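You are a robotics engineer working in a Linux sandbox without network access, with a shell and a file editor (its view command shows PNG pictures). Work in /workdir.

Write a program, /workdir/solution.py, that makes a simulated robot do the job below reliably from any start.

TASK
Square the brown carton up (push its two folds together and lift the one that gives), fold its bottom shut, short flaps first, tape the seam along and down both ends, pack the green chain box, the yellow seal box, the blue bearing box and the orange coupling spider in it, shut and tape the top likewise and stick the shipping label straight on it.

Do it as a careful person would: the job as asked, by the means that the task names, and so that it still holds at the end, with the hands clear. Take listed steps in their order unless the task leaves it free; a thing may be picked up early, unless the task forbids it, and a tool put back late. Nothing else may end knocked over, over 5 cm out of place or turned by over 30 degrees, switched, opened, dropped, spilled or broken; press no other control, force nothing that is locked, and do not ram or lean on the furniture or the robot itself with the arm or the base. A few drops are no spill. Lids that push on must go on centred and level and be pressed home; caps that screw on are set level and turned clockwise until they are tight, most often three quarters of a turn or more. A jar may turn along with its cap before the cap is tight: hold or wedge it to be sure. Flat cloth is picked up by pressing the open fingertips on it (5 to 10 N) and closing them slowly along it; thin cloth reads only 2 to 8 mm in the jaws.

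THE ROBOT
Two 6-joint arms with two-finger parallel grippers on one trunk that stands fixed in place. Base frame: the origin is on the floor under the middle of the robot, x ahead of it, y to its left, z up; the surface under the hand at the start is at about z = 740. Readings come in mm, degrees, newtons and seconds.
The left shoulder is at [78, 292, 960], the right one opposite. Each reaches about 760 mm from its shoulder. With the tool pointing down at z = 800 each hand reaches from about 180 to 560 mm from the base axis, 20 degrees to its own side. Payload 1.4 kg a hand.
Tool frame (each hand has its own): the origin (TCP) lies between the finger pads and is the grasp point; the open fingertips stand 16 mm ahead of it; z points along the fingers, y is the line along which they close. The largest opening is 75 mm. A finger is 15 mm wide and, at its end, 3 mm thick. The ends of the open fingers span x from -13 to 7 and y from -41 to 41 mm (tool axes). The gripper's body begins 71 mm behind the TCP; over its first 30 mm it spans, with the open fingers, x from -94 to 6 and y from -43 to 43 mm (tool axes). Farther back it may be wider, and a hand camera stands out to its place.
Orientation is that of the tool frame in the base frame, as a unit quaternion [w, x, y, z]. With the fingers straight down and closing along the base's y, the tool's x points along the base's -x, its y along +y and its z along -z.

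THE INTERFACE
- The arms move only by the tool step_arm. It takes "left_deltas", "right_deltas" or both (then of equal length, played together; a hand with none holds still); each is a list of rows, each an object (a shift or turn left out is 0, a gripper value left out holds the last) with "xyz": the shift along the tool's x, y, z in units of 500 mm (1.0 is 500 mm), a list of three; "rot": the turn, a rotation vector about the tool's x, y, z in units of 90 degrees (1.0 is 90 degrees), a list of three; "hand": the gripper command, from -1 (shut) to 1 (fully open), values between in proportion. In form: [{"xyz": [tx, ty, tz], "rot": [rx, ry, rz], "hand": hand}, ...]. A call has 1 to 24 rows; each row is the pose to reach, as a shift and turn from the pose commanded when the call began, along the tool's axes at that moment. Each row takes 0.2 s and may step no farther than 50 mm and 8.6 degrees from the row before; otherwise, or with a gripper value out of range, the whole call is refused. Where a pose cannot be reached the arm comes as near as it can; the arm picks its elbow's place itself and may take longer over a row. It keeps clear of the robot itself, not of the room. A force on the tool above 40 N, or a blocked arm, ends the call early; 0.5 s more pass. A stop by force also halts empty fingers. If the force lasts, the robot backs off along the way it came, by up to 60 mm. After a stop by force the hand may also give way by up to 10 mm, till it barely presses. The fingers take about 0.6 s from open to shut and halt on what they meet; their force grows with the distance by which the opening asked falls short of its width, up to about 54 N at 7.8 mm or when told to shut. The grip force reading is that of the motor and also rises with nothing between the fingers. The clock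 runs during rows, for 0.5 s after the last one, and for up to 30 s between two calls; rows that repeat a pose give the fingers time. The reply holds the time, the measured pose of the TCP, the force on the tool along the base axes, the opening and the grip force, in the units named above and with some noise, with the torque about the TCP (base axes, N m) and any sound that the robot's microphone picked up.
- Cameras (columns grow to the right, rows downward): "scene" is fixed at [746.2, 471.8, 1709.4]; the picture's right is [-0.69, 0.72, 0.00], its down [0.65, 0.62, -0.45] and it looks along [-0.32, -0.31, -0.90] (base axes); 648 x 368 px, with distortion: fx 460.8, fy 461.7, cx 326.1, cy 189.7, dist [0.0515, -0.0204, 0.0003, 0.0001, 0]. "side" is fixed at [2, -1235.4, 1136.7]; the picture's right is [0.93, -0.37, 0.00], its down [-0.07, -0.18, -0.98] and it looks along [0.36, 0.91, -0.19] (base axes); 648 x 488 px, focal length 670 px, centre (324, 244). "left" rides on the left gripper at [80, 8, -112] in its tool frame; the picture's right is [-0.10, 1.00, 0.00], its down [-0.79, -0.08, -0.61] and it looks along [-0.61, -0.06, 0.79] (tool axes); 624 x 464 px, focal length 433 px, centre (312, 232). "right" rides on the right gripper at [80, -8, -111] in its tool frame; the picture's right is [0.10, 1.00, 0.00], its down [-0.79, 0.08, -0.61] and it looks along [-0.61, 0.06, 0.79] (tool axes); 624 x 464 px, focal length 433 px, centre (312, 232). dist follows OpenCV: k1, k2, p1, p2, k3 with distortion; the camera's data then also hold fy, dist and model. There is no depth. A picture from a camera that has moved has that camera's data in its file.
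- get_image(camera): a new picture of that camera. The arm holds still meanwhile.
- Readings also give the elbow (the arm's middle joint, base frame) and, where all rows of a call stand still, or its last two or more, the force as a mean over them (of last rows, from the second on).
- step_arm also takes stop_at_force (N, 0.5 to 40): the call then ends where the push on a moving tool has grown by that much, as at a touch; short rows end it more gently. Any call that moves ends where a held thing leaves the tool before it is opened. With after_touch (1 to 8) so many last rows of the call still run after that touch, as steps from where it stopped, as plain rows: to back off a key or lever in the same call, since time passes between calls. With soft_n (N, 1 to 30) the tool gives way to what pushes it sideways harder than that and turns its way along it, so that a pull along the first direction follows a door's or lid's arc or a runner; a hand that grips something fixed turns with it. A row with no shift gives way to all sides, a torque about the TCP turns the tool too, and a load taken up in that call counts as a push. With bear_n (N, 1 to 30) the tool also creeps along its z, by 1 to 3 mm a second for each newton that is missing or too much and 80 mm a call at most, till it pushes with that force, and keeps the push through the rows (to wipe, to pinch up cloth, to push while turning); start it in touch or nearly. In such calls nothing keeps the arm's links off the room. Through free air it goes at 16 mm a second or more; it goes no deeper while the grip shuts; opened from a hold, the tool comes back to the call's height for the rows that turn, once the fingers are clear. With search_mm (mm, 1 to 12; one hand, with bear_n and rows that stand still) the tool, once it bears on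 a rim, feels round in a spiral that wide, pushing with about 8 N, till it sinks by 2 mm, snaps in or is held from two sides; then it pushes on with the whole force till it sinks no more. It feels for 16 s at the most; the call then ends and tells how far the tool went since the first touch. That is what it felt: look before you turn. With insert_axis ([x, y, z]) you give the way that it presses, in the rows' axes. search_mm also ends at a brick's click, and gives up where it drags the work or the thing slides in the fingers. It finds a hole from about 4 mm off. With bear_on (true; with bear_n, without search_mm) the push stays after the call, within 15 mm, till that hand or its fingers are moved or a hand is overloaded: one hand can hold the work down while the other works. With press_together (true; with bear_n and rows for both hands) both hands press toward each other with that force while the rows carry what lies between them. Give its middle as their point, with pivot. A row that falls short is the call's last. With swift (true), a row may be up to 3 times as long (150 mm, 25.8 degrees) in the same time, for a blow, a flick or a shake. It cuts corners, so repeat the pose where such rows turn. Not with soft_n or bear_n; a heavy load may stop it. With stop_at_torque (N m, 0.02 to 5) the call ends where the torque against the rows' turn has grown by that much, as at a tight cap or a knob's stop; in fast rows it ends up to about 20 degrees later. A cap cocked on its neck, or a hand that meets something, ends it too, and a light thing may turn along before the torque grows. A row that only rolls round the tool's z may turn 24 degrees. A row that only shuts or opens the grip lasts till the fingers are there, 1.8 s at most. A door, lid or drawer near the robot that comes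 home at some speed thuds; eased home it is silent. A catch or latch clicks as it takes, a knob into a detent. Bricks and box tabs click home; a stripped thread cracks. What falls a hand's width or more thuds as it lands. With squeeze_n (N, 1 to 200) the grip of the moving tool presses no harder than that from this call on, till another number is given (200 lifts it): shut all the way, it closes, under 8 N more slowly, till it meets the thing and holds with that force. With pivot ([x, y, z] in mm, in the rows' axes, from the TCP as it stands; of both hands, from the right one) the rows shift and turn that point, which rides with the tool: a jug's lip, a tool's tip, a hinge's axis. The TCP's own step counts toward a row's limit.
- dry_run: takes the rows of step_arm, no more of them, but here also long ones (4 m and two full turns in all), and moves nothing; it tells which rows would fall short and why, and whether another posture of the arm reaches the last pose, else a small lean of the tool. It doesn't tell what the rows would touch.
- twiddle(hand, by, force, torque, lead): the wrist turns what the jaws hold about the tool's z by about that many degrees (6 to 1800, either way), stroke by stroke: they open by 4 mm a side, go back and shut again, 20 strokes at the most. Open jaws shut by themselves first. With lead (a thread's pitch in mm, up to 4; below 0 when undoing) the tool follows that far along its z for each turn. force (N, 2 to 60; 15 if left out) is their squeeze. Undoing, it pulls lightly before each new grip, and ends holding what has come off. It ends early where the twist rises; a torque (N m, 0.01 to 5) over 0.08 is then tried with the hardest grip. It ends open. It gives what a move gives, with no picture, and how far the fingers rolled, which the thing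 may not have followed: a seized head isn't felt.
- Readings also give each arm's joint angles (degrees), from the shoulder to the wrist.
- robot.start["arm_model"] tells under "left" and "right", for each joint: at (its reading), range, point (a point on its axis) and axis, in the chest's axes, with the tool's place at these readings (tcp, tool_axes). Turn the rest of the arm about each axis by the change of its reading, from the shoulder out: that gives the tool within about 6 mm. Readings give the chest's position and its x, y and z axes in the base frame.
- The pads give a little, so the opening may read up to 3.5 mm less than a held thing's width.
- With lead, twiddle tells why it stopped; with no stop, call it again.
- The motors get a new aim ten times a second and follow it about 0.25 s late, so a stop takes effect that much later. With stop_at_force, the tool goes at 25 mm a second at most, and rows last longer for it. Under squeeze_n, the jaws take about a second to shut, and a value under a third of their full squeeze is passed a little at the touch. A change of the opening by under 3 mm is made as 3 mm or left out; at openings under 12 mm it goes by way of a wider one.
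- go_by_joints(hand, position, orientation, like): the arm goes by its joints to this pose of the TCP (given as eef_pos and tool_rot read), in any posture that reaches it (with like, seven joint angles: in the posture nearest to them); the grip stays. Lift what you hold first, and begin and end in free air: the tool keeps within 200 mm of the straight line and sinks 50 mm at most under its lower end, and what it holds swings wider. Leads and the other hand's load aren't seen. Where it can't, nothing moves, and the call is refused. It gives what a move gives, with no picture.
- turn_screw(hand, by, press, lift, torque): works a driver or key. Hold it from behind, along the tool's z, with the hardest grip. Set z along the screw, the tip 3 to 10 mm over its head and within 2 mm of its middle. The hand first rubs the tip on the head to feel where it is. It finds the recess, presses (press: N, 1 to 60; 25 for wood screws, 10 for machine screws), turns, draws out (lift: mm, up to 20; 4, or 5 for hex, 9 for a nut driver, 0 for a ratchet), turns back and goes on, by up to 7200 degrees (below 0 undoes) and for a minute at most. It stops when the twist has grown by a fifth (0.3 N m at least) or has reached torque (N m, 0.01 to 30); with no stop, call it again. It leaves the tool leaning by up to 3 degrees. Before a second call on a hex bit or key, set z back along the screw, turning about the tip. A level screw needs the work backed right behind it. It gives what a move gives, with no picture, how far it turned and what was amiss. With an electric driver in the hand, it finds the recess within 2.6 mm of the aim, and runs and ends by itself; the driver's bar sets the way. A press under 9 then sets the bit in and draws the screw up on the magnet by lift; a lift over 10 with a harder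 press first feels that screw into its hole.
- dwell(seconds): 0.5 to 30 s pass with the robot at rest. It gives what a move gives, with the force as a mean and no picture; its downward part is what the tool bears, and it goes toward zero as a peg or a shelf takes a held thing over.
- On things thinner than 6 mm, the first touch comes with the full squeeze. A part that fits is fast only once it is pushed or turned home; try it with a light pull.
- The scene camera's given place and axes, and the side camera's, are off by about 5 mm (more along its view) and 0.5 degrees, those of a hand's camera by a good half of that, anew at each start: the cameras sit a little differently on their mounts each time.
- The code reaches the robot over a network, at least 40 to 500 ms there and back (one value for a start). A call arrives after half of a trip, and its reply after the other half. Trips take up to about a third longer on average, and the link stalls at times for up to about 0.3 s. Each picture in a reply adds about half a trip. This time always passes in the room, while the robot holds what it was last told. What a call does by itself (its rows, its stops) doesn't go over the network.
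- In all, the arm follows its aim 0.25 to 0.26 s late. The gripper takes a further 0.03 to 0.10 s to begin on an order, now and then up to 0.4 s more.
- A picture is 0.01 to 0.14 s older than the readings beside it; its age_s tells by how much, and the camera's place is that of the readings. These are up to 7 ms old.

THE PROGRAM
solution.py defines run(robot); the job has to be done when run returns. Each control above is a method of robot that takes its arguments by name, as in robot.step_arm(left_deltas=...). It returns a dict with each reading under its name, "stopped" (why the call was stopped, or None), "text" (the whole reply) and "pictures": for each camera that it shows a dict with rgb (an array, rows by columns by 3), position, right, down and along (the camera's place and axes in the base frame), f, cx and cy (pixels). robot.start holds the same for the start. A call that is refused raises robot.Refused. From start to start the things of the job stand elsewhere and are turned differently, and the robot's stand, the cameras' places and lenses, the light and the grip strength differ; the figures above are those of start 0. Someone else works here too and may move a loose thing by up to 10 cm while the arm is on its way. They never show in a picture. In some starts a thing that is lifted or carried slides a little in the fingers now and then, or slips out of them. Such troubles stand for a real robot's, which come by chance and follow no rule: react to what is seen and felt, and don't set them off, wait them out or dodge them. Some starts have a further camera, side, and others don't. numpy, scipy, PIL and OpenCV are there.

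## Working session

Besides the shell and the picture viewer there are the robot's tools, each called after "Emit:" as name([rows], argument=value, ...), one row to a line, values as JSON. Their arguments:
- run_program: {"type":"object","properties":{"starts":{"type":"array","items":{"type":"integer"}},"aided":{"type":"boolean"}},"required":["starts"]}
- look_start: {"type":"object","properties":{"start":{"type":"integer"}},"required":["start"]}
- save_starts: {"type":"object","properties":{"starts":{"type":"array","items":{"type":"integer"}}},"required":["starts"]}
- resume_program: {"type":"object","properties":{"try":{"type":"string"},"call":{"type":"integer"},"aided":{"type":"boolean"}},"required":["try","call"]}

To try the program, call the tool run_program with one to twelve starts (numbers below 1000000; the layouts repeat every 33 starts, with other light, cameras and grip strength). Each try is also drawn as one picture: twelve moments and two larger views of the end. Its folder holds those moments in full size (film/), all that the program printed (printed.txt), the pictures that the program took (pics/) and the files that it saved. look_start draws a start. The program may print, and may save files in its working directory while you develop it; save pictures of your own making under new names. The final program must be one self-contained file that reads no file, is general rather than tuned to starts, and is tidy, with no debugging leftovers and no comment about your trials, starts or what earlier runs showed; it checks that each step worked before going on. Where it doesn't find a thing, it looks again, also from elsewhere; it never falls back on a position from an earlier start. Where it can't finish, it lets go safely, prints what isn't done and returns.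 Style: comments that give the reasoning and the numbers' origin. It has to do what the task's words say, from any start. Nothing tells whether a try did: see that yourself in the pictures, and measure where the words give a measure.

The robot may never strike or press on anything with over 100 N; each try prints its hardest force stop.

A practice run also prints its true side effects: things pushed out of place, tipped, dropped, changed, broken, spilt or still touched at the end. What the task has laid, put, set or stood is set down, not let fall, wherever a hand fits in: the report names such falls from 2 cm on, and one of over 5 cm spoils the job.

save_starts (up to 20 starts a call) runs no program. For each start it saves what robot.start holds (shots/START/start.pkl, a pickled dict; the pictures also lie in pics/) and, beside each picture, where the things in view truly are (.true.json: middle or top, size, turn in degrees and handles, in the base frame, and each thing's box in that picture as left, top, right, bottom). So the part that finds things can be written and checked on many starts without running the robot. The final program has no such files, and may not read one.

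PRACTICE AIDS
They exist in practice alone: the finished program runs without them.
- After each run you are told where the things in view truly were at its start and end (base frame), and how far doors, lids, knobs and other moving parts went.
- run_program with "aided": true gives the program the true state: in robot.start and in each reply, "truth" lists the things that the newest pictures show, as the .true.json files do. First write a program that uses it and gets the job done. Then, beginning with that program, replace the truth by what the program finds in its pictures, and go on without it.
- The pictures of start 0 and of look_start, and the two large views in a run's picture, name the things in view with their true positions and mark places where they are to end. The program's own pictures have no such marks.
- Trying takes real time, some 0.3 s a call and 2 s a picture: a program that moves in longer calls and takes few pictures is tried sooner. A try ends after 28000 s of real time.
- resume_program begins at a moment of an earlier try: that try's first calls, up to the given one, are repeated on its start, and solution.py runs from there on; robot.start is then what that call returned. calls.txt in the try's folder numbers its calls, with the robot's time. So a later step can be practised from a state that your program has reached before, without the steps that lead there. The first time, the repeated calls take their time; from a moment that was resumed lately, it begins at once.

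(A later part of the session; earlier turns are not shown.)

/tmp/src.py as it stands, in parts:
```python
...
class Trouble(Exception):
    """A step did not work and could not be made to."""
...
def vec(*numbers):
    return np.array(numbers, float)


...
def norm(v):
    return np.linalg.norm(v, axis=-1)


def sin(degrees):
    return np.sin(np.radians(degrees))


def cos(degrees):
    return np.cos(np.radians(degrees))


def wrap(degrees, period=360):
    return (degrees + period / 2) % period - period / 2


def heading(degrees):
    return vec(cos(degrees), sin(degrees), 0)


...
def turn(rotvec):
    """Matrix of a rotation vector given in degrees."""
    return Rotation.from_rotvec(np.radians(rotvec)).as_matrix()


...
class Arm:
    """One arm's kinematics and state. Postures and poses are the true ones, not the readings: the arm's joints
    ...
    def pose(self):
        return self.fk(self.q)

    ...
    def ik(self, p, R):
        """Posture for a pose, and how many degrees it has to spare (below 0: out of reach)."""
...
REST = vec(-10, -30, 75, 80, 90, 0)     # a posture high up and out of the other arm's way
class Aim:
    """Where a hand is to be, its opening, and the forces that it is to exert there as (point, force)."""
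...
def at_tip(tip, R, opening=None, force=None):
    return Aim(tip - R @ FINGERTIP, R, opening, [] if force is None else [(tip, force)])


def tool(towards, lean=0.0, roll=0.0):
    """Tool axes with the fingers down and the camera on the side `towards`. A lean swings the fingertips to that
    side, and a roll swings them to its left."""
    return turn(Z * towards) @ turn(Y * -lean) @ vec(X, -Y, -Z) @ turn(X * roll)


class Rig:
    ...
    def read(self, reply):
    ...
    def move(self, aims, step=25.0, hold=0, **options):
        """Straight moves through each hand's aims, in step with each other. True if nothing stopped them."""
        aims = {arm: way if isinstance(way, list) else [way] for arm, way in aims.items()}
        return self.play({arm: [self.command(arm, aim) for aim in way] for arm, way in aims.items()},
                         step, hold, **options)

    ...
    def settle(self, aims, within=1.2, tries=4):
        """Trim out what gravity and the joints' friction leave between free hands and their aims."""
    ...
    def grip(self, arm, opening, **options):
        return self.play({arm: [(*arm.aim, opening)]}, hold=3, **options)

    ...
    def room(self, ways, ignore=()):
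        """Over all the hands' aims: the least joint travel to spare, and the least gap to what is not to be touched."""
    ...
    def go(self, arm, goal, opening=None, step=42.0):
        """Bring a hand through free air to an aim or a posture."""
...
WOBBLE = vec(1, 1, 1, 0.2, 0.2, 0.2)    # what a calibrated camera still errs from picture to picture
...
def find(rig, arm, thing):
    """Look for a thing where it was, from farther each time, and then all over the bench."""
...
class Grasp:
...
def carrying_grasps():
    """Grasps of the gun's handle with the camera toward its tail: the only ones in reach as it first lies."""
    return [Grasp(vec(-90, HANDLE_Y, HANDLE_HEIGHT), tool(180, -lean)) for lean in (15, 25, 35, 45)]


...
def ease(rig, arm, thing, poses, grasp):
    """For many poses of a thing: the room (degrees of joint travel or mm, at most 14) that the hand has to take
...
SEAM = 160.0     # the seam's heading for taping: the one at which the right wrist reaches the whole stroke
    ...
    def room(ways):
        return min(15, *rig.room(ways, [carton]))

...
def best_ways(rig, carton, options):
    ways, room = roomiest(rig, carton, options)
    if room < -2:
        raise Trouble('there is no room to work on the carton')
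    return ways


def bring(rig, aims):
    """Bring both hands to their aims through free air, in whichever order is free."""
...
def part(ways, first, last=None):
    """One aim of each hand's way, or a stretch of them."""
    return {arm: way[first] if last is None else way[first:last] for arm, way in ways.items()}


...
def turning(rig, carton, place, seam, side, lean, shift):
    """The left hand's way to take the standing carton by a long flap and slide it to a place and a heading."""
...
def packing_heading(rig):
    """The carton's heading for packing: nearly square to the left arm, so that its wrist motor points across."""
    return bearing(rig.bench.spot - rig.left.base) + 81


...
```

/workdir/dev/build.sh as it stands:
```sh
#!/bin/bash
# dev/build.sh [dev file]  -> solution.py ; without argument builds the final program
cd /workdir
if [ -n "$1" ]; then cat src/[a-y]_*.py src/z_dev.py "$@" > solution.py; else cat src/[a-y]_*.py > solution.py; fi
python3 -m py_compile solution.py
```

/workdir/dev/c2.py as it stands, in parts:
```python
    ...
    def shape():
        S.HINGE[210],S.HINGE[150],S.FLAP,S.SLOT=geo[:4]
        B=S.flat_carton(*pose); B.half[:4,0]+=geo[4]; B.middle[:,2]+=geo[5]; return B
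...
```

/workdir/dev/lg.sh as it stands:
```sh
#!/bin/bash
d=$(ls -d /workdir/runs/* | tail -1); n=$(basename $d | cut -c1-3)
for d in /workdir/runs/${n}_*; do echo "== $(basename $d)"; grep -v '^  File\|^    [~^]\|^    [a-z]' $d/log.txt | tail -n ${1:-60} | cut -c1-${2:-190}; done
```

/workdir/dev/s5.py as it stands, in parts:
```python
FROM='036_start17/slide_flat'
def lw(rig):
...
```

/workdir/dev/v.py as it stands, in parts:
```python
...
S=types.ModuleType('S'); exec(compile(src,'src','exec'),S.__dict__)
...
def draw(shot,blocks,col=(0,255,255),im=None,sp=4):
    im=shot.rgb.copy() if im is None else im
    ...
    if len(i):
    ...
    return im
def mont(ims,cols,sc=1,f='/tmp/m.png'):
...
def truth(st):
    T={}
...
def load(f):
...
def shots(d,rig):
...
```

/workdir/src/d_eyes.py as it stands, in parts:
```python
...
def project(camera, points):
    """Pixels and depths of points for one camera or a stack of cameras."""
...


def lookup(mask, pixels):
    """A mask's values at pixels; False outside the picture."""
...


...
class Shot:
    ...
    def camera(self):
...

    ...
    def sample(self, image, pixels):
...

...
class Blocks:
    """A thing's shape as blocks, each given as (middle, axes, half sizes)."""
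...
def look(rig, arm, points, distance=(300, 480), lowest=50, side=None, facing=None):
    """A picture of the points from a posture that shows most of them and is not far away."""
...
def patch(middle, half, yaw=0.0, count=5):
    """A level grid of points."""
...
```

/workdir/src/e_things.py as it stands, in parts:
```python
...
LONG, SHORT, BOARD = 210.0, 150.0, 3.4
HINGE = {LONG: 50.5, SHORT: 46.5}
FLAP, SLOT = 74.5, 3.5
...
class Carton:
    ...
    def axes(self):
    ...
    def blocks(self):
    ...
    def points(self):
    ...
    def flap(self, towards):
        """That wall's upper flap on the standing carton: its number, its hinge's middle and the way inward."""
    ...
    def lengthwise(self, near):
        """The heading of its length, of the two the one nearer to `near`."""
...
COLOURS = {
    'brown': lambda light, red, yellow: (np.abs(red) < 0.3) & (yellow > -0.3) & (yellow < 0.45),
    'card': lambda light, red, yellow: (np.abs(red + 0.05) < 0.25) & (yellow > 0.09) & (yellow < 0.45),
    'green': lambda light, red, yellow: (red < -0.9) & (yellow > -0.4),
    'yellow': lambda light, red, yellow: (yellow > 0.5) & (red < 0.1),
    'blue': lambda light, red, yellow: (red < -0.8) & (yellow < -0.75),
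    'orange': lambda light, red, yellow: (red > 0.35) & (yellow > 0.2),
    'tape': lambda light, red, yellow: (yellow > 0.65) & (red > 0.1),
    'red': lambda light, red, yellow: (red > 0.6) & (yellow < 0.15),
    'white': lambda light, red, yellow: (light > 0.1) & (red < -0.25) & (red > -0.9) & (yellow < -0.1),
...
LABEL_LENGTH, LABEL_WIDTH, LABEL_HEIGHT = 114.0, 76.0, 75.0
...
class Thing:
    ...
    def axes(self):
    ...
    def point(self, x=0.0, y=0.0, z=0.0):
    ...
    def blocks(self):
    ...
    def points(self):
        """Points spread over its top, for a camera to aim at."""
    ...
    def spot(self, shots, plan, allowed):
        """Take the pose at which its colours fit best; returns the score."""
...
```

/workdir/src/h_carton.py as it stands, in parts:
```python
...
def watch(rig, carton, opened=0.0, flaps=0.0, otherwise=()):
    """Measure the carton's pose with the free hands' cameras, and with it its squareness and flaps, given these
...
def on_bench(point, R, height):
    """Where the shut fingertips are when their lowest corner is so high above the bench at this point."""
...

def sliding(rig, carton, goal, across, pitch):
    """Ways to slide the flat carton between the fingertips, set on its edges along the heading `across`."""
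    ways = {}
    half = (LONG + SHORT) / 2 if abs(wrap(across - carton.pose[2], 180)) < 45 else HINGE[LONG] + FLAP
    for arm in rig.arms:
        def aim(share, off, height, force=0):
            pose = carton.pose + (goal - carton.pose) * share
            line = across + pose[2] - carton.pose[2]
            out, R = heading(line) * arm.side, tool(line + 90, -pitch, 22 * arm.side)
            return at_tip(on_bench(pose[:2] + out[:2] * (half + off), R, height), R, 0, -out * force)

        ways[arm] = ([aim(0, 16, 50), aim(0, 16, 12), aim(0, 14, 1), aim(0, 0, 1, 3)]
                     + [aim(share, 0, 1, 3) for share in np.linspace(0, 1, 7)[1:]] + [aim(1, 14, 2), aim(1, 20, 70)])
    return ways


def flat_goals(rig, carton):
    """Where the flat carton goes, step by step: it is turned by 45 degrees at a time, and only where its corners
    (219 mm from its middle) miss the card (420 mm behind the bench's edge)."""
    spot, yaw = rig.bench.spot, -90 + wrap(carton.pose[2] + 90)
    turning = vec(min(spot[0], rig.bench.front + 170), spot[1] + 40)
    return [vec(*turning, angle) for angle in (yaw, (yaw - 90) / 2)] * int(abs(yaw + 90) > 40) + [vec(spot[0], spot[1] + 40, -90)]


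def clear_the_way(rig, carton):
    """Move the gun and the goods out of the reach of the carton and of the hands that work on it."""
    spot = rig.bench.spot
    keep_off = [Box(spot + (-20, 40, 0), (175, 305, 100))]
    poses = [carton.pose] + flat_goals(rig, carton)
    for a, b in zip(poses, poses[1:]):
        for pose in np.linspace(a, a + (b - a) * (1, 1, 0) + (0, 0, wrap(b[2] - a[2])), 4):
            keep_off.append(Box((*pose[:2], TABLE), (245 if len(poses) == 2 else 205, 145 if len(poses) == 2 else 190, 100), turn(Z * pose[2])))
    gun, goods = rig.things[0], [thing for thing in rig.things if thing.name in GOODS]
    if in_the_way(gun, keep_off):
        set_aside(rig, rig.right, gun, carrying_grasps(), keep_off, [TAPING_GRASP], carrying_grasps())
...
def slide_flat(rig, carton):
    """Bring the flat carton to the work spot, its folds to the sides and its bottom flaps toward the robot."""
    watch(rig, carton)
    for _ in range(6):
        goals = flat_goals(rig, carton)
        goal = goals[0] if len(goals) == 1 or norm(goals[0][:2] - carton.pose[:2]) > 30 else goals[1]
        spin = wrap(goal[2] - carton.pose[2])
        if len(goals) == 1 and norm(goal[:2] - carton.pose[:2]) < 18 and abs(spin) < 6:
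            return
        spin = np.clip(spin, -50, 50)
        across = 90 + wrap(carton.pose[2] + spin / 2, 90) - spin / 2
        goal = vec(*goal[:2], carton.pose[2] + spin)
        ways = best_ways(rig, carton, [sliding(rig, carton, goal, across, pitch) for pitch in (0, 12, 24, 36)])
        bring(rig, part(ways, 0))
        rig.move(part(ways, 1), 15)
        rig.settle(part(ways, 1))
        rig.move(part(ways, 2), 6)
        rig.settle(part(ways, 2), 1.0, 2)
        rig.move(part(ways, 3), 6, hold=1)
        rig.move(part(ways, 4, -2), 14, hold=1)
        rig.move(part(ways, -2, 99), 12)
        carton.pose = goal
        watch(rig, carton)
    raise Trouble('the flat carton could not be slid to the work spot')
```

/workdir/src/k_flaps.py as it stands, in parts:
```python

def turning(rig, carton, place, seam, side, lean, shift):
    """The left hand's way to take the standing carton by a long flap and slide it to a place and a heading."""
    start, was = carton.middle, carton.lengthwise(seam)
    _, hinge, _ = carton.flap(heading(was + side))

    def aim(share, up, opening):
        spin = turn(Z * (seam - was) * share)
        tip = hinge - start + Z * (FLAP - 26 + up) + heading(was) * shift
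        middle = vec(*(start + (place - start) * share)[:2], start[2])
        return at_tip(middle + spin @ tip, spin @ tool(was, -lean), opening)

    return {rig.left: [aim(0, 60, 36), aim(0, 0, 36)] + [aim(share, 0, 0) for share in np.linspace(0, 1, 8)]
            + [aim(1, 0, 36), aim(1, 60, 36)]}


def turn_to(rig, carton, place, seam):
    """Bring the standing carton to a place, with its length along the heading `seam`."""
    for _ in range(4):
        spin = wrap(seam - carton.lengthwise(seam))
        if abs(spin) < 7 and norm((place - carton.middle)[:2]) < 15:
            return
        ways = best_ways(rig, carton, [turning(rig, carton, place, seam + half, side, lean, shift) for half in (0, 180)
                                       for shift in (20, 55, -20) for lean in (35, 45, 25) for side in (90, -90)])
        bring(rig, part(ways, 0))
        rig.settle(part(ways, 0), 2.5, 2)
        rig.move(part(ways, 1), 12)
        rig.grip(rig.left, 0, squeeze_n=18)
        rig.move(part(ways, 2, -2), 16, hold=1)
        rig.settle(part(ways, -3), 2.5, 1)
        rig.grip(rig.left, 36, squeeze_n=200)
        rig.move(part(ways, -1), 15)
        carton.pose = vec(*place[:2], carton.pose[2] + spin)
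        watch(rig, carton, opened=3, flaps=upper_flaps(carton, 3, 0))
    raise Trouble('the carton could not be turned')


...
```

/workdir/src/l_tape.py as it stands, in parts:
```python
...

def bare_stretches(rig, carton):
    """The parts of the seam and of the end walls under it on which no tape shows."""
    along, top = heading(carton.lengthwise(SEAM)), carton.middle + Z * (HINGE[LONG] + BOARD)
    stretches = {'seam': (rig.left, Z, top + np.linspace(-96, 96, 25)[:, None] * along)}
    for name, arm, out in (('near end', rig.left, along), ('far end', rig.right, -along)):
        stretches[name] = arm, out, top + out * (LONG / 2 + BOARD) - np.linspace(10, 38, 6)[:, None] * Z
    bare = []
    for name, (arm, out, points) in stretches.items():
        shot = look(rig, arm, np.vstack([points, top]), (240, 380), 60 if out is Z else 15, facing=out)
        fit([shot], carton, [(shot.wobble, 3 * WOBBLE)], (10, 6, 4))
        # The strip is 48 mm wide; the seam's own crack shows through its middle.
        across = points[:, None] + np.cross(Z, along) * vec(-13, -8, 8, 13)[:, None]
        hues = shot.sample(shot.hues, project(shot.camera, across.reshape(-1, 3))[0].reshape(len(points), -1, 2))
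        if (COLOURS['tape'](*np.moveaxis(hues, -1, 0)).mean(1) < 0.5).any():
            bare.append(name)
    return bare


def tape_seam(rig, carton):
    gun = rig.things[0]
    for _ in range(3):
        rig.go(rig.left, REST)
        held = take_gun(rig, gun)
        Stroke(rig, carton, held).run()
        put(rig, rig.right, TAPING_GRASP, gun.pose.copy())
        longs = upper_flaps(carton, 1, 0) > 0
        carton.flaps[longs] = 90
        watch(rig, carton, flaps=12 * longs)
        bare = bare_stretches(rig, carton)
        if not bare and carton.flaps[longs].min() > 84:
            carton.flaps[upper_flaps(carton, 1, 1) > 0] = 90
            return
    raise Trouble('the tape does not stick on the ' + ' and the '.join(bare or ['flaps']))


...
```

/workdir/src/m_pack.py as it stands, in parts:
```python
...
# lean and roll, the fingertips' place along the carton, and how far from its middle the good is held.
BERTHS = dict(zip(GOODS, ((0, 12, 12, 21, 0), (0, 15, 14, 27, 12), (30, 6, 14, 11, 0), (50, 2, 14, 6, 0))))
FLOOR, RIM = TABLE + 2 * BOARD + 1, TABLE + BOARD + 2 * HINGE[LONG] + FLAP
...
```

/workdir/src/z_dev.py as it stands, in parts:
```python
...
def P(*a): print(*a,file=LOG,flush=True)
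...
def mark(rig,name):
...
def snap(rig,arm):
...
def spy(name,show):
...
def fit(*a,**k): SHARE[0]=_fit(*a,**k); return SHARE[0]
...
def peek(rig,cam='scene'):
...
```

```bash
cd /workdir && dev/lg.sh 70 200
```

```text
== 053_start17
   roomiest 556 0
   watch 569 0.81 [434.7  19.3  89.1] op[89.1] [90 90 90 90  2  2  1  1] | bbf=90 fbf=90 lbf=90 lw=88 rbf=90
   roomiest 569 15
   watch 580 0.87 [434.6  20.1  89.1] op[88.7] [90 90 90 90  1 87  0 71] | bbf=90 fbf=90 lbf=90 ltf=70 lw=88 rbf=90 rtf=88
   roomiest 580 15
 ! 586 main/fold_short_flaps/move stopped in row 4 (right hand): the held thing left the tool; the comma {'stopped in row 4 (right hand)': 'the held thing left the tool; the commanded pose is now the 
   watch 591 0.91 [433.5  18.3  88.8] op[88.4] [90 90 90 90  0 91 -2 92] | bbf=90 fbf=90 lbf=90 ltf=92 lw=88 rbf=90 rtf=92
MARK short 592 t=1045 real=276
   roomiest 592 15
   watch 603 0.88 [438.3  15.9 156.1] op[88.4] [90 90 90 90  2 91 -1 92] | bbf=90 fbf=90 lbf=90 ltf=92 lw=88 rbf=90 rtf=92
   roomiest 603 15
   roomiest 622 15
   watch 647 0.85 [442.6  18.1 156.4] op[88.7] [90 90 90 90 50 91 49 92] | bbf=90 btf=50 fbf=90 ftf=50 lbf=90 ltf=92 lw=88 rbf=90 rtf=92
MARK long 648 t=1133 real=385
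   sight 651 tape g True 0.69 [ 631.4 -439.1  -70.5] ([629, -401, 769], -70.0)
   pick 658 tape g True g22
     roll 661 [-145, 25, 12] [-146, -2, 26] 0
     roll 662 [-145, 25, 12] [-145, 0, 25] 0
   measure 666 True 0.72 [-6.   3.3 -2.9  0.7 -3.5 -2.8]
   roomiest 666 15
     roll 671 [-145, -50, 12] [-144, 1, -46] 0
     roll 672 [-130, -50, 12] [-130, -1, -52] 0
     roll 673 [-120, -50, 12, 4] [-125, 2, -49] -10 rip
     roll 674 [-120, -25, 12, 4] [-124, 2, -26] -10 rip, rip
     roll 675 [-120, -4, 12, 4] [-120, 2, -5] -6 rip
     roll 676 [-94, 12, 13, 0, 4] [-86, -6, 5] 7 rip
     roll 677 [-75, 12, 14, 0, 4] [-75, -2, 4] 7
     roll 678 [-45, 12, 15, 0, 4] [-51, 5, 5] -1 rip, rip
     roll 679 [-15, 12, 15, 0, 4] [-20, 0, 4] 1 rip
   roomiest 680 15
     roll 685 [15, 12, 22, 0, 4] [17, 4, 5] -2 rip, rip
     roll 686 [40, 12, 32, 0, 4] [43, 0, 6] -2 rip
     roll 687 [65, 12, 41, 0, 4] [69, -2, 7] -2 rip, rip
     roll 688 [88, 12, 48, 0, 4] [90, -3, 9] -2 rip
     roll 689 [100, 12, 48, 0, 4] [114, -14, -10] 19
     roll 690 [122, -18, 48] [126, 2, -20] 0
     roll 691 [117, -18, 48, -2] [109, -3, -15] 7
     roll 692 [110, -20, 48, -4] [106, 1, -19] 2 rip
     roll 693 [109, -35, 48, -4] [106, 3, -31] 0 rip
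     roll 694 [109, -50, 48, -4] [107, 2, -46] -1 rip
     roll 695 [109, -50, 44, -2] [108, 2, -47] 0 snap
     roll 696 [150, -30, 30] [147, 2, -27] 0
     roll 697 [160, 60, 25] [158, 1, 60] 0
   put 706 [ 631.4 -439.1  -70.5]
   watch 710 0.82 [442.   17.9 156.3] op[88.7] [90 90 90 90 89 91 89 92] | bbf=90 btf=90 fbf=90 ftf=89 lbf=90 ltf=92 lw=88 rbf=90 rtf=95
   bare_stretches 716 ['seam']
Traceback (most recent call last):
<run_path>.Trouble: the tape gun could not be moved aside

MARK crash 718 t=1278 real=606
```

```bash
cd /workdir/dev
python3 - <<'E'
from v import *
rig=load('053_start17/crash'); sh=shots('053_start17',rig); print(list(sh)); c=rig.things[-1]
ims=[]
for n in list(sh)[-3:]:
    s=sh[n]; S.fit([s],c,[(s.wobble,3*S.WOBBLE)],(10,6,4)); im=draw(s,S.Blocks(c.blocks())); m=S.COLOURS['tape'](*np.moveaxis(s.hues,-1,0)); im[m&(np.indices(m.shape).sum(0)%4==0)]=(255,0,255); ims.append(im[:330,80:560])
mont(ims,3)
g=rig.things[0]; print(g.pose,S.ease(rig,rig.right,g,g.pose[None],S.TAPING_GRASP),[S.ease(rig,rig.right,g,g.pose[None],k) for k in S.carrying_grasps()])
E
grep -n "^58[0-9] " ../runs/053_start17/trace.txt | cut -c1-170
```

```text
[567, 569, 578, 580, 589, 591, 601, 603, 645, 647, 651, 664, 666, 708, 710, 712, 714, 716]
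[ 631.4 -439.1  -70.5] [3.7] [array([-7.]), array([-4.6]), array([-2.3]), array([0.])]
21:581 1024 main/fold_short_flaps/bring/go L[427 109 976] F[-2  2 -1] g64 R[ 335  -94 1059] F[2 0 0] g75  
22:582 1026 main/fold_short_flaps/bring/go L[427 109 976] F[-2  1 -1] g64 R[417 -52 979] F[-1 -2 -1] g64  
23:583 1028 main/fold_short_flaps/move L[434 123 904] F[-3  1  0] g64 R[424 -55 896] F[-2 -1  1] g64  
24:584 1029 main/fold_short_flaps/settle/move L[429 124 901] F[2 0 0] g64 R[426 -57 893] F[-2 -2 -1] g64  
25:585 1032 main/fold_short_flaps/move L[425 109 835] F[-1 -1  4] g64 R[421 -53 835] F[0 1 2] g64  
26:586 1034 main/fold_short_flaps/move L[426 121 833] F[1 0 2] g8 R[422 -63 834] F[0 0 2] g16 stopped in row 4 (right hand): the held thing left the tool; the commanded p
27:587 1038 main/fold_short_flaps/move L[420 111 969] F[ 3 -1  1] g64 R[420 -54 975] F[3 1 1] g64  
28:588 1040 main/fold_short_flaps/watch/look/go L[ 270  100 1025] F[ 1 -1  0] g75 R[420 -54 975] F[2 0 0] g64  
```

View /tmp/m.png

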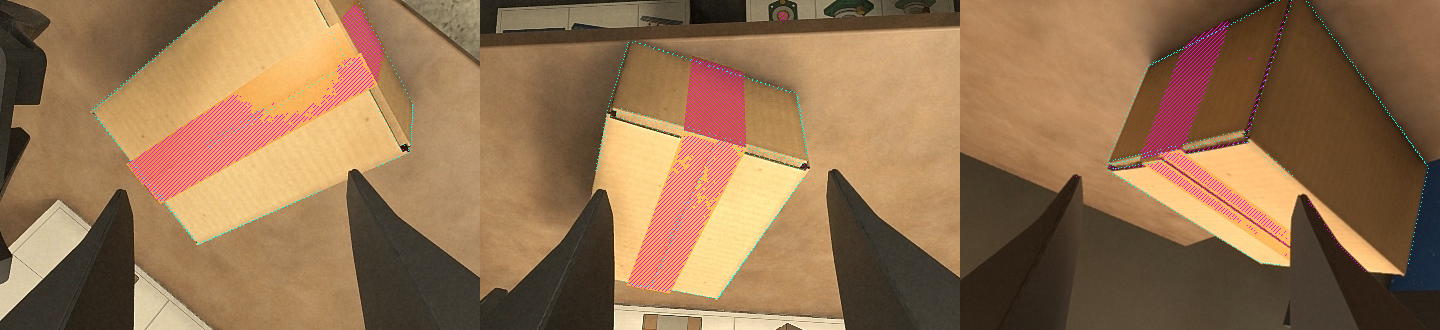

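```bash
cd /workdir/dev && python3 - <<'E'
from v import *
np.set_printoptions(precision=2)
rig=load('053_start17/crash'); sh=shots('053_start17',rig); c=rig.things[-1]; Z=S.Z
along=S.heading(c.lengthwise(160)); top=c.middle+Z*53.9
for n,pts in ((712,top+np.linspace(-96,96,13)[:,None]*along),(708,top+np.linspace(-96,96,13)[:,None]*along),(710,top+np.linspace(-96,96,13)[:,None]*along),(714,top+along*108.4-np.linspace(10,38,6)[:,None]*Z),(716,top-along*108.4-np.linspace(10,38,6)[:,None]*Z)):
    s=sh[n]; S.fit([s],c,[(s.wobble,3*S.WOBBLE)],(10,6,4))
    def h(offs):
        a=pts[:,None]+np.cross(Z,along)*S.vec(*offs)[:,None]
        return np.median(s.sample(s.hues,S.project(s.camera,a.reshape(-1,3))[0].reshape(len(pts),-1,2)),1)
    d=h((-16,-12,-8,8,12,16))-h((-50,-42,-34,34,42,50)); print(n); print(d.T)
E
```

```text
712
[[-0.23 -0.2  -0.19 -0.15 -0.15 -0.13 -0.13 -0.14 -0.11 -0.1  -0.08 -0.06 -0.09]
 [ 0.44  0.42  0.42  0.4   0.37  0.35  0.31  0.31  0.3   0.27  0.24  0.21  0.26]
 [ 0.94  0.9   0.8   0.75  0.7   0.66  0.6   0.58  0.49  0.42  0.37  0.32  0.44]]
708
[[-0.21 -0.23 -0.24 -0.23 -0.23 -0.23 -0.22 -0.22 -0.2  -0.19 -0.18 -0.17 -0.15]
 [ 0.45  0.42  0.42  0.41  0.42  0.41  0.4   0.39  0.37  0.34  0.32  0.31  0.26]
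 [ 0.94  0.88  0.89  0.87  0.86  0.84  0.78  0.78  0.73  0.71  0.68  0.67  0.66]]
710
[[-0.15 -0.09  0.67 -0.01 -0.   -0.01 -0.04 -0.04 -0.06 -0.08 -0.08  0.44  0.45]
 [ 0.34  0.24  0.07  0.05  0.02  0.05  0.07  0.08  0.13  0.13  0.15  0.18  0.22]
 [ 0.56  0.37  0.29  0.14  0.1   0.11  0.15  0.17  0.23  0.26  0.32  0.46  0.4 ]]
714
[[-0.27 -0.29 -0.25 -0.25 -0.26 -0.23]
 [ 0.55  0.55  0.52  0.53  0.54  0.52]
 [ 1.12  1.1   1.04  1.06  1.01  1.01]]
716
[[-0.13 -0.14 -0.14 -0.15 -0.13 -0.13]
 [ 0.5   0.46  0.47  0.49  0.45  0.45]
 [ 0.72  0.68  0.65  0.68  0.69  0.71]]
```

```bash
cd /workdir && grep "^57[0-7] " runs/053_start17/trace.txt | cut -c1-170; grep "fold_short" runs/044_start17/trace.txt runs/045_start17/trace.txt | grep -v "look\|go " | cut -c1-170 | head; sed -n '1,3p' runs/053_start17/calls.txt | cut -c1-200
```

```text
570 996 main/fold_short_flaps/bring/go L[425 179 976] F[0 0 1] g64 R[ 389 -203  993] F[ 1 -1  1] g75  
571 1001 main/fold_short_flaps/bring/go L[425 179 976] F[-1  0  0] g64 R[ 422 -126  977] F[-1 -1  0] g64  
572 1002 main/fold_short_flaps/move L[432 186 917] F[-2  0 -1] g64 R[ 428 -131  918] F[-4 -1 -1] g64  
573 1003 main/fold_short_flaps/settle/move L[430 187 914] F[-1  0  0] g64 R[ 428 -133  917] F[-2  0  0] g64  
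574 1008 main/fold_short_flaps/move L[429 107 835] F[0 0 4] g64 R[424 -52 838] F[0 1 4] g64  
575 1011 main/fold_short_flaps/move L[430 108 834] F[1 0 6] g40 R[425 -63 836] F[2 2 3] g15  
576 1015 main/fold_short_flaps/move L[423 109 972] F[ 2 -1  0] g64 R[420 -55 974] F[ 1 -1 -1] g64  
577 1017 main/fold_short_flaps/watch/look/go L[ 301  137 1026] F[ 0 -1  1] g75 R[420 -55 974] F[ 1  0 -1] g64  
runs/044_start17/trace.txt:212 387 main/steps/fold_short_flaps/move L[422 190 988] F[-2  0 -1] g64 R[ 411 -130  990] F[-3  0 -1] g64  
runs/044_start17/trace.txt:214 388 main/steps/fold_short_flaps/settle/move L[420 189 986] F[-2  1 -2] g64 R[ 411 -130  990] F[-2 -2  0] g64  
runs/044_start17/trace.txt:216 393 main/steps/fold_short_flaps/move L[414 111 905] F[ 0 -1  3] g64 R[410 -50 910] F[ 0 -1  3] g64  
runs/044_start17/trace.txt:218 396 main/steps/fold_short_flaps/move L[416 120 903] F[ 1 -1  4] g18 R[410 -60 908] F[2 1 5] g18  
runs/044_start17/trace.txt:220 400 main/steps/fold_short_flaps/move L[ 412  109 1043] F[ 1  0 -1] g64 R[ 405  -52 1050] F[2 0 0] g64  
1 3.0 s step_arm
2 5.0 s step_arm
3 5.1 s get_image
```

```bash
cd /workdir/dev && cat > t14.py <<'E'
from v import *
rig=load('052_start17/packed'); rig.fixtures=rig.fixtures[:3]; V=S.vec; rig.things=[]
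for W in (430,470):
  rig.bench.spot=V(W,20,740); ph=S.packing_heading(rig)
  for a,b in ((0,ph),(ph,90),(90,160)):
    c=rig_c=load('052_start17/packed').things[-1]; c.pose=V(W,20,a); R=[]
    for half in (0,180):
     for shift in (20,55,-20,-55,75,-75):
      for lean in (35,45,25,10,-10,-25,-35):
       for side in (90,-90):
        w=S.turning(rig,c,rig.bench.spot,b+half,side,lean,shift); R.append((round(min(rig.room(w,[c]))),half,shift,lean,side))
    print(W,round(a),round(b),sorted(R)[::-1][:6])
E
python3 t14.py
```

```text
430 0 44 [(22, 180, -75, 45, -90), (19, 180, -75, 35, -90), (18, 180, -55, 45, -90), (17, 180, -55, 35, -90), (15, 180, -75, 25, -90), (14, 180, -55, 25, -90)]
430 44 90 [(6, 0, -20, 10, 90), (6, 0, -75, 25, 90), (4, 0, 20, 10, 90), (4, 0, -55, 25, 90), (4, 0, -55, 10, 90), (2, 0, 55, 10, 90)]
430 90 160 [(53, 0, -75, 45, 90), (52, 0, -55, 45, 90), (50, 0, -20, 45, 90), (46, 0, 20, 45, 90), (42, 0, 55, 45, 90), (39, 0, 75, 45, 90)]
470 0 47 [(18, 180, -75, 45, -90), (15, 180, -55, 45, -90), (15, 180, -75, 35, -90), (13, 180, -55, 35, -90), (10, 180, -20, 45, -90), (10, 180, -20, 35, -90)]
470 47 90 [(2, 0, -20, 10, 90), (1, 0, -75, 25, 90), (-1, 0, 20, 10, 90), (-1, 0, -55, 25, 90), (-2, 0, -75, 35, 90), (-3, 180, -75, 10, -90)]
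470 90 160 [(47, 0, -55, 45, 90), (45, 0, -20, 45, 90), (42, 0, 20, 45, 90), (38, 0, 55, 45, 90), (36, 0, 75, 45, 90), (36, 0, -75, 45, 90)]
```

```bash
cd /workdir && python3 - <<'E'
p='src/k_flaps.py'; s=open(p).read()
old=s[s.index('def turning('):s.index('        bring(rig, part(ways, 0))')]
new='''def turning(rig, carton, place, spin, along, side, lean, shift):
    """The left hand's way to take the standing carton by a flap that runs along a heading, and slide and spin it."""
    start, (_, hinge, _) = carton.middle, carton.flap(heading(along + side))

    def aim(share, up, opening):
        tip = hinge - start + Z * (FLAP - 26 + up) + heading(along) * shift
        middle, turned = vec(*(start + (place - start) * share)[:2], start[2]), turn(Z * spin * share)
        return at_tip(middle + turned @ tip, turned @ tool(along, -lean), opening)

    return {rig.left: [aim(0, 60, 36), aim(0, 0, 36)] + [aim(share, 0, 0) for share in np.linspace(0, 1, 8)]
            + [aim(1, 0, 36), aim(1, 60, 36)]}


def turn_to(rig, carton, place, seam):
    """Bring the standing carton to a place, with its length along the heading `seam`."""
    for _ in range(4):
        was = carton.lengthwise(seam)
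        spin = seam - was
        if abs(spin) < 7 and norm((place - carton.middle)[:2]) < 15:
            return
        ways = best_ways(rig, carton, [
            turning(rig, carton, place, spin, along, side, lean, shift) for along in was + vec(0, 180, 90, 270)
            for shift in (20, -20, -50) for lean in (35, 45, 25) for side in (90, -90)
            if carton.flaps[carton.flap(heading(along + side))[0]] < 15])
'''
s=s.replace(old,new); open(p,'w').write(s)

p='src/m_pack.py'; s=open(p).read()
s=s.replace("(0, 15, 14, 27, 12), (30, 6, 14, 11, 0), (50, 2, 14, 6, 0)","(0, 15, 14, 27, 20), (30, 6, 14, 11, 9), (50, 0, 14, 1, 0)")
open(p,'w').write(s)

p='src/l_tape.py'; s=open(p).read()
old=s[s.index('def bare_stretches('):s.index('def tape_seam(')]
new='''def shows_tape(rig, arm, carton, points, out):
    """Whether the strip covers these points of the face that looks `out`. It is redder and yellower than the card
    beside it by 0.7 to 1.6, but gloss can hide that from one side."""
    taped, across = np.zeros(len(points), bool), heading(carton.lengthwise(SEAM) + 90)
    for _ in range(3):
        shot = look(rig, arm, np.vstack([points, carton.middle + Z * 50]), (240, 380), 60 if out is Z else 15, facing=out)
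        fit([shot], carton, [(shot.wobble, 3 * WOBBLE)], (10, 6, 4))
        # The strip is 48 mm wide, and the seam's own crack shows through its middle.
        places = points[:, None] + across * vec(-16, -12, -8, 8, 12, 16, -50, -42, -34, 34, 42, 50)[:, None]
        pixels = project(shot.camera, places.reshape(-1, 3))[0].reshape(len(points), -1, 2)
        warmth = shot.sample(shot.hues, pixels)[..., 1:].sum(-1)
        taped |= (np.median(warmth[:, :6], 1) - np.median(warmth[:, 6:], 1) > 0.3) & lookup(shot.clear, pixels).all(1)
        if taped.all():
            return True
    return False


def bare_stretches(rig, carton):
    """Those of the seam and the end walls under it that lack tape."""
    along, top = heading(carton.lengthwise(SEAM)), carton.middle + Z * (HINGE[LONG] + BOARD)
    stretches = {'seam': (rig.left, Z, top + np.linspace(-96, 96, 25)[:, None] * along)}
    for name, arm, out in (('near end', rig.left, along), ('far end', rig.right, -along)):
        stretches[name] = arm, out, top + out * (LONG / 2 + BOARD) - np.linspace(12, 36, 5)[:, None] * Z
    return [name for name, (arm, out, points) in stretches.items() if not shows_tape(rig, arm, carton, points, out)]


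'''
s=s.replace(old,new); open(p,'w').write(s)

p='src/e_things.py'; s=open(p).read()
s=s.replace("""    'tape': lambda light, red, yellow: (yellow > 0.65) & (red > 0.1),
""","")
open(p,'w').write(s)
E
cd dev && python3 - <<'E'
from v import *
rig=load('052_start17/packed'); rig.fixtures=rig.fixtures[:3]; V=S.vec; c=rig.things[-1]; rig.things=[]
for W in (430,470):
  rig.bench.spot=V(W,20,740); ph=S.packing_heading(rig)
  for a,b in ((0,ph),(ph,90),(90,160),(160,160),(0,90),(-20,ph)):
    c.pose=V(W,20,a); was=c.lengthwise(b)
    R=[(min(15,round(min(rig.room(S.turning(rig,c,rig.bench.spot,b-was,al,side,lean,shift),[c])))),al,shift,lean,side) for al in was+V(0,180,90,270) for shift in (20,-20,-50) for lean in (35,45,25) for side in (90,-90)]
    print(W,round(a),round(b),np.array(max(R,key=lambda r:r[0])))
E
python3 - <<'E'
from v import *
rig=load('053_start17/crash'); sh=shots('052_start17',rig); sh.update(shots('053_start17',rig)); f=rig.things[1]; print(f.pose)
ims=[]
for d in ('036_start17',):
    sh.update(shots(d,rig))
best=sorted(sh,key=lambda n:-(S.lookup(sh[n].clear,S.project(sh[n].camera,f.points())[0]).mean()*1000-S.norm(sh[n].camera[0]-f.point())))[:2]
for n in best:
    s=sh[n]; u,v=S.project(s.camera,f.point(z=60)[None])[0][0].astype(int); ims.append(cv2.resize(s.rgb[max(0,v-110):v+110,max(0,u-130):u+130],None,fx=2,fy=2,interpolation=cv2.INTER_CUBIC))
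card=rig.fixtures[3].middle
n=max(sh,key=lambda n:S.lookup(sh[n].clear,S.project(sh[n].camera,S.patch(card,(60,200)))[0]).mean()*1000-S.norm(sh[n].camera[0]-card))
b=rig.fixtures[3]; g=np.stack(np.meshgrid(np.arange(215,-215,-.7),np.arange(152,-152,-.7)),-1); P=b.middle+np.concatenate([np.full(g.shape[:2]+(1,),-15),g],-1)@b.axes.T
s=sh[n]; ims.append(s.sample(s.rgb,S.project(s.camera,P.reshape(-1,3))[0].reshape(g.shape)))
mont(ims,3)
E
```

```text
430 0 44 [ 15. 180. -50.  35. -90.]
430 44 90 [ 15.  133.9  20.   35.   90. ]
430 90 160 [15. 90. 20. 35. 90.]
430 160 160 [ 15. 160.  20.  35.  90.]
430 0 90 [15. 90. 20. 35. 90.]
430 -20 44 [ 15. 160. -50.  35. -90.]
470 0 47 [15. 90. 20. 35. 90.]
470 47 90 [ 15.  136.7  20.   35.  -90. ]
470 90 160 [15. 90. 20. 35. 90.]
470 160 160 [ 15. 160.  20.  35.  90.]
470 0 90 [15. 90. 20. 45. 90.]
470 -20 47 [15. 70. 20. 35. 90.]
[ 460. -420.   36.]
```

View /tmp/m.png

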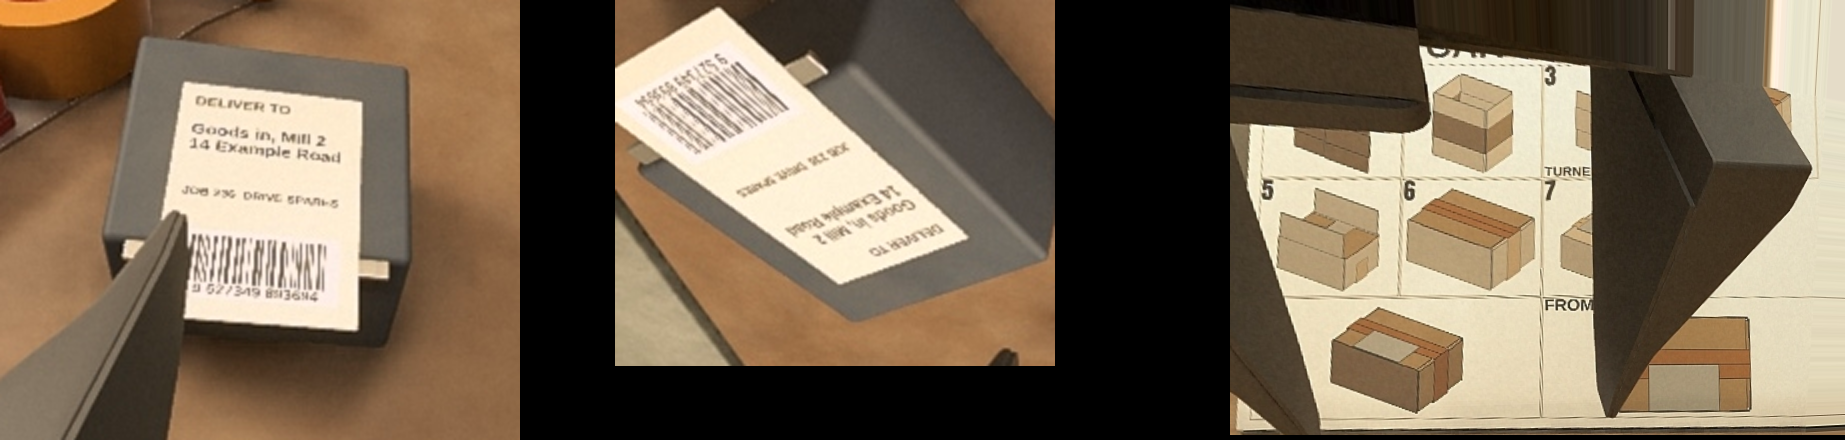

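```bash
cd /workdir && python3 - <<'E'
import cv2
im=cv2.imread('runs/053_start17/film.png'); cv2.imwrite('/tmp/m.png',im[600:])
E
grep -ho '"name": "[^"]*"' shots/*/pics/*.true.json | sort | uniq -c | sort -rn | head -30; grep -h -A14 '"shipping label"' shots/0/pics/000_scene.true.json | tr -d ' \n' | cut -c1-600
```

```text
    132 "name": "yellow seal box"
    132 "name": "shipping label"
    132 "name": "orange coupling spider"
    132 "name": "green chain box"
    132 "name": "brown carton inside"
    132 "name": "blue bearing box"
    128 "name": "brown carton left bottom flap"
    124 "name": "brown carton left wall"
    124 "name": "brown carton front bottom flap"
    124 "name": "brown carton back wall"
    124 "name": "brown carton back bottom flap"
    112 "name": "brown carton"
    108 "name": "brown carton right bottom flap"
     92 "name": "brown carton right wall"
     88 "name": "brown carton back top flap"
     80 "name": "brown carton left top flap"
     72 "name": "brown carton front top flap"
     52 "name": "red tape gun"
     24 "name": "brown carton right top flap"
     12 "name": "label feeder"
{"time_s":0.0,"things":[{"name":"browncarton","centre":[435.0,64.0,742.0],"size":[210.0,101.0,4.0],"yaw":-67.0,"tilt":0,"foot_top_z":[740.0,743.0]},{"name":"greenchainbox","centre":[623.0,223.0,752.0],"size":[100.0,50.0,24.0],"yaw":82.0,"tilt":0,"foot_top_z":[740.0,764.0],"box":[258,251,306,304]},{"name":"browncartoninside","top":[394.0,46.0,818.0],"size":[198.0,138.0],"yaw":-67.0},{"name":"yellowsealbox","centre":[391.0,442.0,755.0],"size":[88.0,48.0,30.0],"yaw":-177.0,"tilt":0,"foot_top_z":[740.0,770.0],"box":[410,246,455,294]},{"name":"bluebearingbox","centre":[383.0,312.0,750.0],"size":[55
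```

View /tmp/m.png

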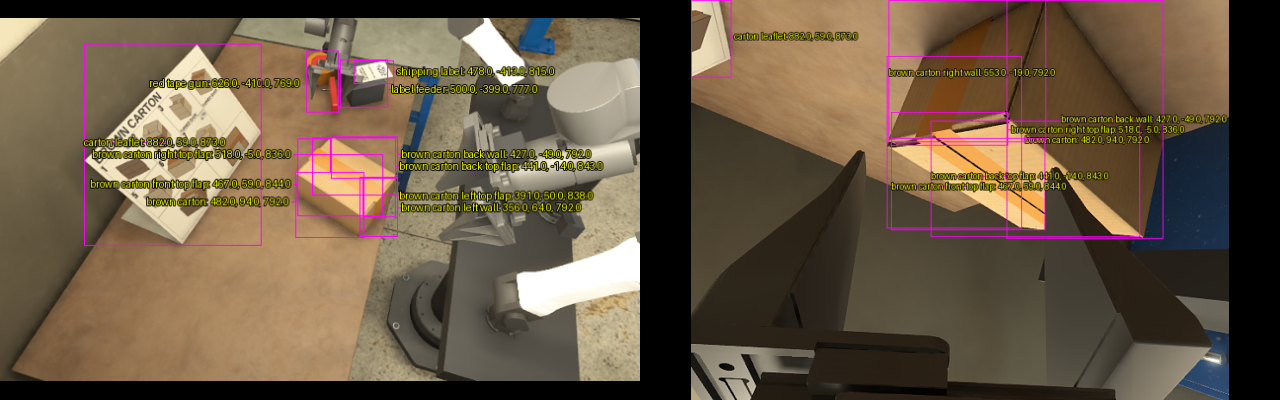

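```bash
cd /workdir/dev && cat > t15.py <<'E'
from v import *
V=S.vec; a=S.Arm('right')
print('lay'); 
for W in (430,470):
  for seam in (153,160,167):
    for side in (1,-1):
      row=[]
      for cam in (1,-1):
        for phi in (20,30,40,50,60):
          d=S.heading(seam+180); tip=V(W,20,850)-d*45+S.heading(seam+90)*side*33
          row.append(min(int(a.ik(*(lambda k:(k.p,k.R))(S.at_tip(tip+S.Z*up-d*b,S.tool(seam+180-90*cam,0,(90-phi)*cam))))[1]) for up,b in ((0,0),(90,0),(0,40))))
      print(W,seam,side,row)
print('pick')
for st in range(33):
    T=truth(st); t=T['shipping label']; yaw=t['yaw']+90; c=V(*t['centre']); tip=c-S.heading(yaw)*45; row=[]
    for cam in (1,-1):
        for phi in (20,30,40,50,60):
          row.append(min(int(a.ik(*(lambda k:(k.p,k.R))(S.at_tip(tip+S.Z*up+S.heading(yaw)*b,S.tool(yaw-90*cam,0,(90-phi)*cam))))[1]) for up,b in ((0,0),(110,40),(0,-30))))
    print(st,c[:2].astype(int),int(yaw),row)
E
python3 t15.py
```

```text
lay
430 153 1 [8, 14, 13, 11, 7, -48, -56, -61, -58, -60]
430 153 -1 [-25, -19, -22, -28, -35, -50, -57, -61, -58, -60]
430 160 1 [18, 28, 28, 23, 17, -53, -60, -58, -54, -50]
430 160 -1 [18, 17, 7, -2, -14, -54, -60, -59, -55, -52]
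430 167 1 [18, 28, 38, 33, 25, -45, -45, -44, -42, -39]
430 167 -1 [18, 28, 28, 18, 6, -48, -48, -47, -45, -43]
470 153 1 [18, 19, 15, 10, 2, -60, -57, -60, -58, -54]
470 153 -1 [-27, -28, -35, -44, -53, -60, -57, -61, -59, -55]
470 160 1 [18, 28, 31, 23, 14, -53, -51, -49, -47, -44]
470 160 -1 [18, 8, -4, -17, -32, -54, -53, -51, -49, -46]
470 167 1 [20, 29, 39, 34, 23, -29, -34, -35, -35, -33]
470 167 -1 [19, 29, 27, 8, -10, -34, -38, -39, -39, -37]
pick
0 [ 554 -435] -7 [3, 24, 24, 23, 23, 10, 30, 36, 41, 42]
1 [ 388 -412] -5 [-80, -31, -6, 2, 12, -12, 1, 6, 13, 22]
2 [ 681 -441] 6 [19, 15, 13, 11, 4, 39, 43, 47, 11, -28]
3 [ 503 -492] 12 [0, -8, -12, -13, -13, 29, 37, 45, 54, 39]
4 [ 489 -338] -11 [-10, 11, 16, 25, 35, -21, 6, 12, 21, 28]
5 [ 469 -428] -33 [5, 17, 23, 31, 40, -19, 5, 11, 14, 14]
6 [ 562 -485] 6 [12, 6, 3, 0, 0, 36, 47, 54, 57, 38]
7 [ 489 -503] 24 [-31, -36, -36, -36, -34, 19, 29, 39, 40, 29]
8 [ 408 -554] 34 [-48, -56, -61, -58, -60, 5, 18, 20, 18, 15]
9 [ 521 -403] -38 [28, 36, 42, 49, 47, 5, 5, 2, 0, 0]
10 [ 453 -448] -19 [-23, 5, 10, 19, 30, -19, 6, 12, 20, 31]
11 [ 595 -420] 0 [11, 20, 19, 18, 18, 21, 40, 43, 45, 44]
12 [ 420 -396] -7 [-58, -9, -1, 8, 18, -25, 0, 6, 14, 23]
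13 [ 432 -443] -32 [-10, 7, 13, 21, 30, -38, -1, 4, 13, 21]
14 [ 546 -427] 2 [3, 16, 14, 13, 12, 18, 34, 40, 49, 49]
15 [ 545 -370] 0 [-2, 19, 24, 24, 24, 6, 25, 31, 40, 42]
16 [ 434 -434] 0 [-27, 0, 6, 7, 7, 10, 15, 21, 28, 36]
17 [ 478 -413] 32 [-34, -37, -37, -35, -33, 19, 29, 39, 46, 36]
18 [ 481 -411] -16 [-14, 9, 15, 24, 34, -16, 8, 14, 23, 33]
19 [ 371 -445] 27 [-58, -57, -60, -55, -48, 18, 28, 38, 43, 37]
20 [ 481 -442] -22 [-9, 12, 18, 27, 37, -15, 9, 15, 24, 30]
21 [ 552 -425] -6 [2, 23, 24, 24, 23, 9, 29, 35, 41, 42]
22 [ 404 -489] 11 [-23, -28, -28, -27, -24, 20, 30, 40, 47, 43]
23 [ 550 -463] 17 [1, -6, -10, -12, -12, 31, 38, 46, 51, 34]
24 [ 584 -383] 4 [8, 20, 19, 18, 17, 18, 38, 43, 45, 46]
25 [ 513 -371] 16 [2, 5, 2, 1, 0, 26, 33, 38, 45, 48]
26 [ 560 -468] -7 [7, 21, 20, 19, 19, 16, 36, 42, 44, 45]
27 [ 422 -480] -26 [-29, 2, 7, 16, 26, -28, 2, 8, 17, 27]
28 [ 545 -420] 0 [1, 19, 17, 16, 16, 14, 31, 37, 46, 48]
29 [ 595 -320] 0 [9, 29, 30, 30, 30, 10, 32, 34, 34, 35]
30 [ 545 -470] 0 [7, 14, 11, 9, 9, 23, 39, 45, 52, 46]
31 [ 463 -437] -37 [9, 19, 25, 32, 41, -17, 6, 11, 10, 10]
32 [ 385 -477] 7 [-18, -23, -23, -22, -19, 21, 31, 34, 38, 43]
```

```bash
cd /workdir && python3 - <<'E'
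p='src/h_carton.py'; s=open(p).read()
old=s[s.index('def sliding('):s.index('def flat_goals(')]
new='''def sliding(rig, carton, goal, across, pitch):
    """Ways to slide the flat or the shut carton between the fingertips, set on it along the heading `across`."""
    lengthwise, ways = abs(wrap(across - carton.pose[2], 180)) < 45, {}
    if carton.opened[0] < 45:
        half, level, roll, force = (LONG + SHORT) / 2 if lengthwise else HINGE[LONG] + FLAP, 1, 22, 3
    else:
        half, level, roll, force = SHORT / 2 + BOARD + 3, 62, 32, 6
    for arm in rig.arms:
        def aim(share, off, height, push=0):
            pose = carton.pose + (goal - carton.pose) * share
            line = across + pose[2] - carton.pose[2]
            out, R = heading(line) * arm.side, tool(line + 90, -pitch, roll * arm.side)
            return at_tip(on_bench(pose[:2] + out[:2] * (half + off), R, level + height), R, 0, -out * push)

        ways[arm] = ([aim(0, 16, 50), aim(0, 16, 11), aim(0, 14, 0), aim(0, 0, 0, force)]
                     + [aim(share, 0, 0, force) for share in np.linspace(0, 1, 7)[1:]] + [aim(1, 14, 1), aim(1, 20, 70)])
    return ways


def slide(rig, carton, goal, across):
    ways = best_ways(rig, carton, [sliding(rig, carton, goal, across, pitch) for pitch in (0, 12, 24, 36)])
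    bring(rig, part(ways, 0))
    rig.move(part(ways, 1), 15)
    rig.settle(part(ways, 1))
    rig.move(part(ways, 2), 6)
    rig.settle(part(ways, 2), 1.0, 2)
    rig.move(part(ways, 3), 6, hold=1)
    rig.move(part(ways, 4, -2), 14, hold=1)
    rig.move(part(ways, -2, 99), 12)
    carton.pose = goal
    watch(rig, carton)


'''
s=s.replace(old,new)
old=s[s.index("        goal = vec(*goal[:2], carton.pose[2] + spin)"):s.index("    raise Trouble('the flat carton could not be slid")]
s=s.replace(old,"        slide(rig, carton, vec(*goal[:2], carton.pose[2] + spin), across)\n")
open(p,'w').write(s)
E
cat > src/n_label.py <<'E'


# ----------------------------------------------------------------- labelling

PINCH = 14.0    # how much of the label's free end, which overhangs the feeder by 22 mm, is taken
DIP = 38.0      # how far the fingers point down; flatter, the slider of the jaws would meet the carton


def pinching(ahead, side):
    """Tool axes for fingers that point along a heading and close from above and below."""
    return tool(ahead - 90 * side, 0, (90 - DIP) * side)


def peeling(feeder, side):
    """The right hand's way to the label's free end, and up with it at 55 degrees."""
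    R, free = pinching(feeder.pose[2], side), LABEL_LENGTH - PINCH
    path = ((-45, 25, 34), (-24, 0, 34), (0, 0, 34), (free * (1 - cos(55)), free * sin(55), 0), (free * 0.6, free + 45, 0))
    return [at_tip(feeder.point(PINCH - LABEL_LENGTH / 2 + x, 0, LABEL_HEIGHT + z), R, opening) for x, z, opening in path]
E
cat > dev/s9.py <<'E'
FROM='053_start17/crash'
def main(rig):
    carton=rig.things[-1]; carton.flaps[:]=90; feeder=rig.things[1]; arm=rig.right
    spy('roomiest',lambda r,*a:round(r[1]))
    def lab():
        peek(rig); t=rig.robot.truth['shipping label']; return {k:v for k,v in t.items() if k not in('name','box')}
    P(bare_stretches(rig,carton))
    was=carton.lengthwise(-20); slide(rig,carton,vec(*rig.bench.spot[:2],carton.pose[2]+40-was),was+90); mark(rig,'swivel')
    rig.go(rig.left,REST)
    find(rig,arm,feeder)
    way=max((peeling(feeder,s) for s in(1,-1)),key=lambda w:min(rig.room({arm:w},[feeder]))); P(rig.room({arm:way},[feeder]))
    rig.go(arm,way[0]); rig.move({arm:way[1]},10); rig.settle({arm:way[1]}); snap(rig,arm); rig.move({arm:way[2]},6); rig.settle({arm:way[2]},1.5,2); snap(rig,arm); P(lab(),arm.tip,way[2].pushes)
    rig.grip(arm,0,squeeze_n=20); P(arm.opening,lab()); snap(rig,arm); mark(rig,'pinch')
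    for t in (.3,.6,1):
        rig.move({arm:Aim(way[2].p+(way[3].p-way[2].p)*t,way[2].R,0)},5); P(arm.force,arm.tip,lab(),rig.heard[-1:]); snap(rig,arm)
    rig.move({arm:way[4]},8); P(lab()); snap(rig,arm); rig.dev=way; mark(rig,'peeled')
E
dev/build.sh dev/s9.py
```

```text
(no output)
```

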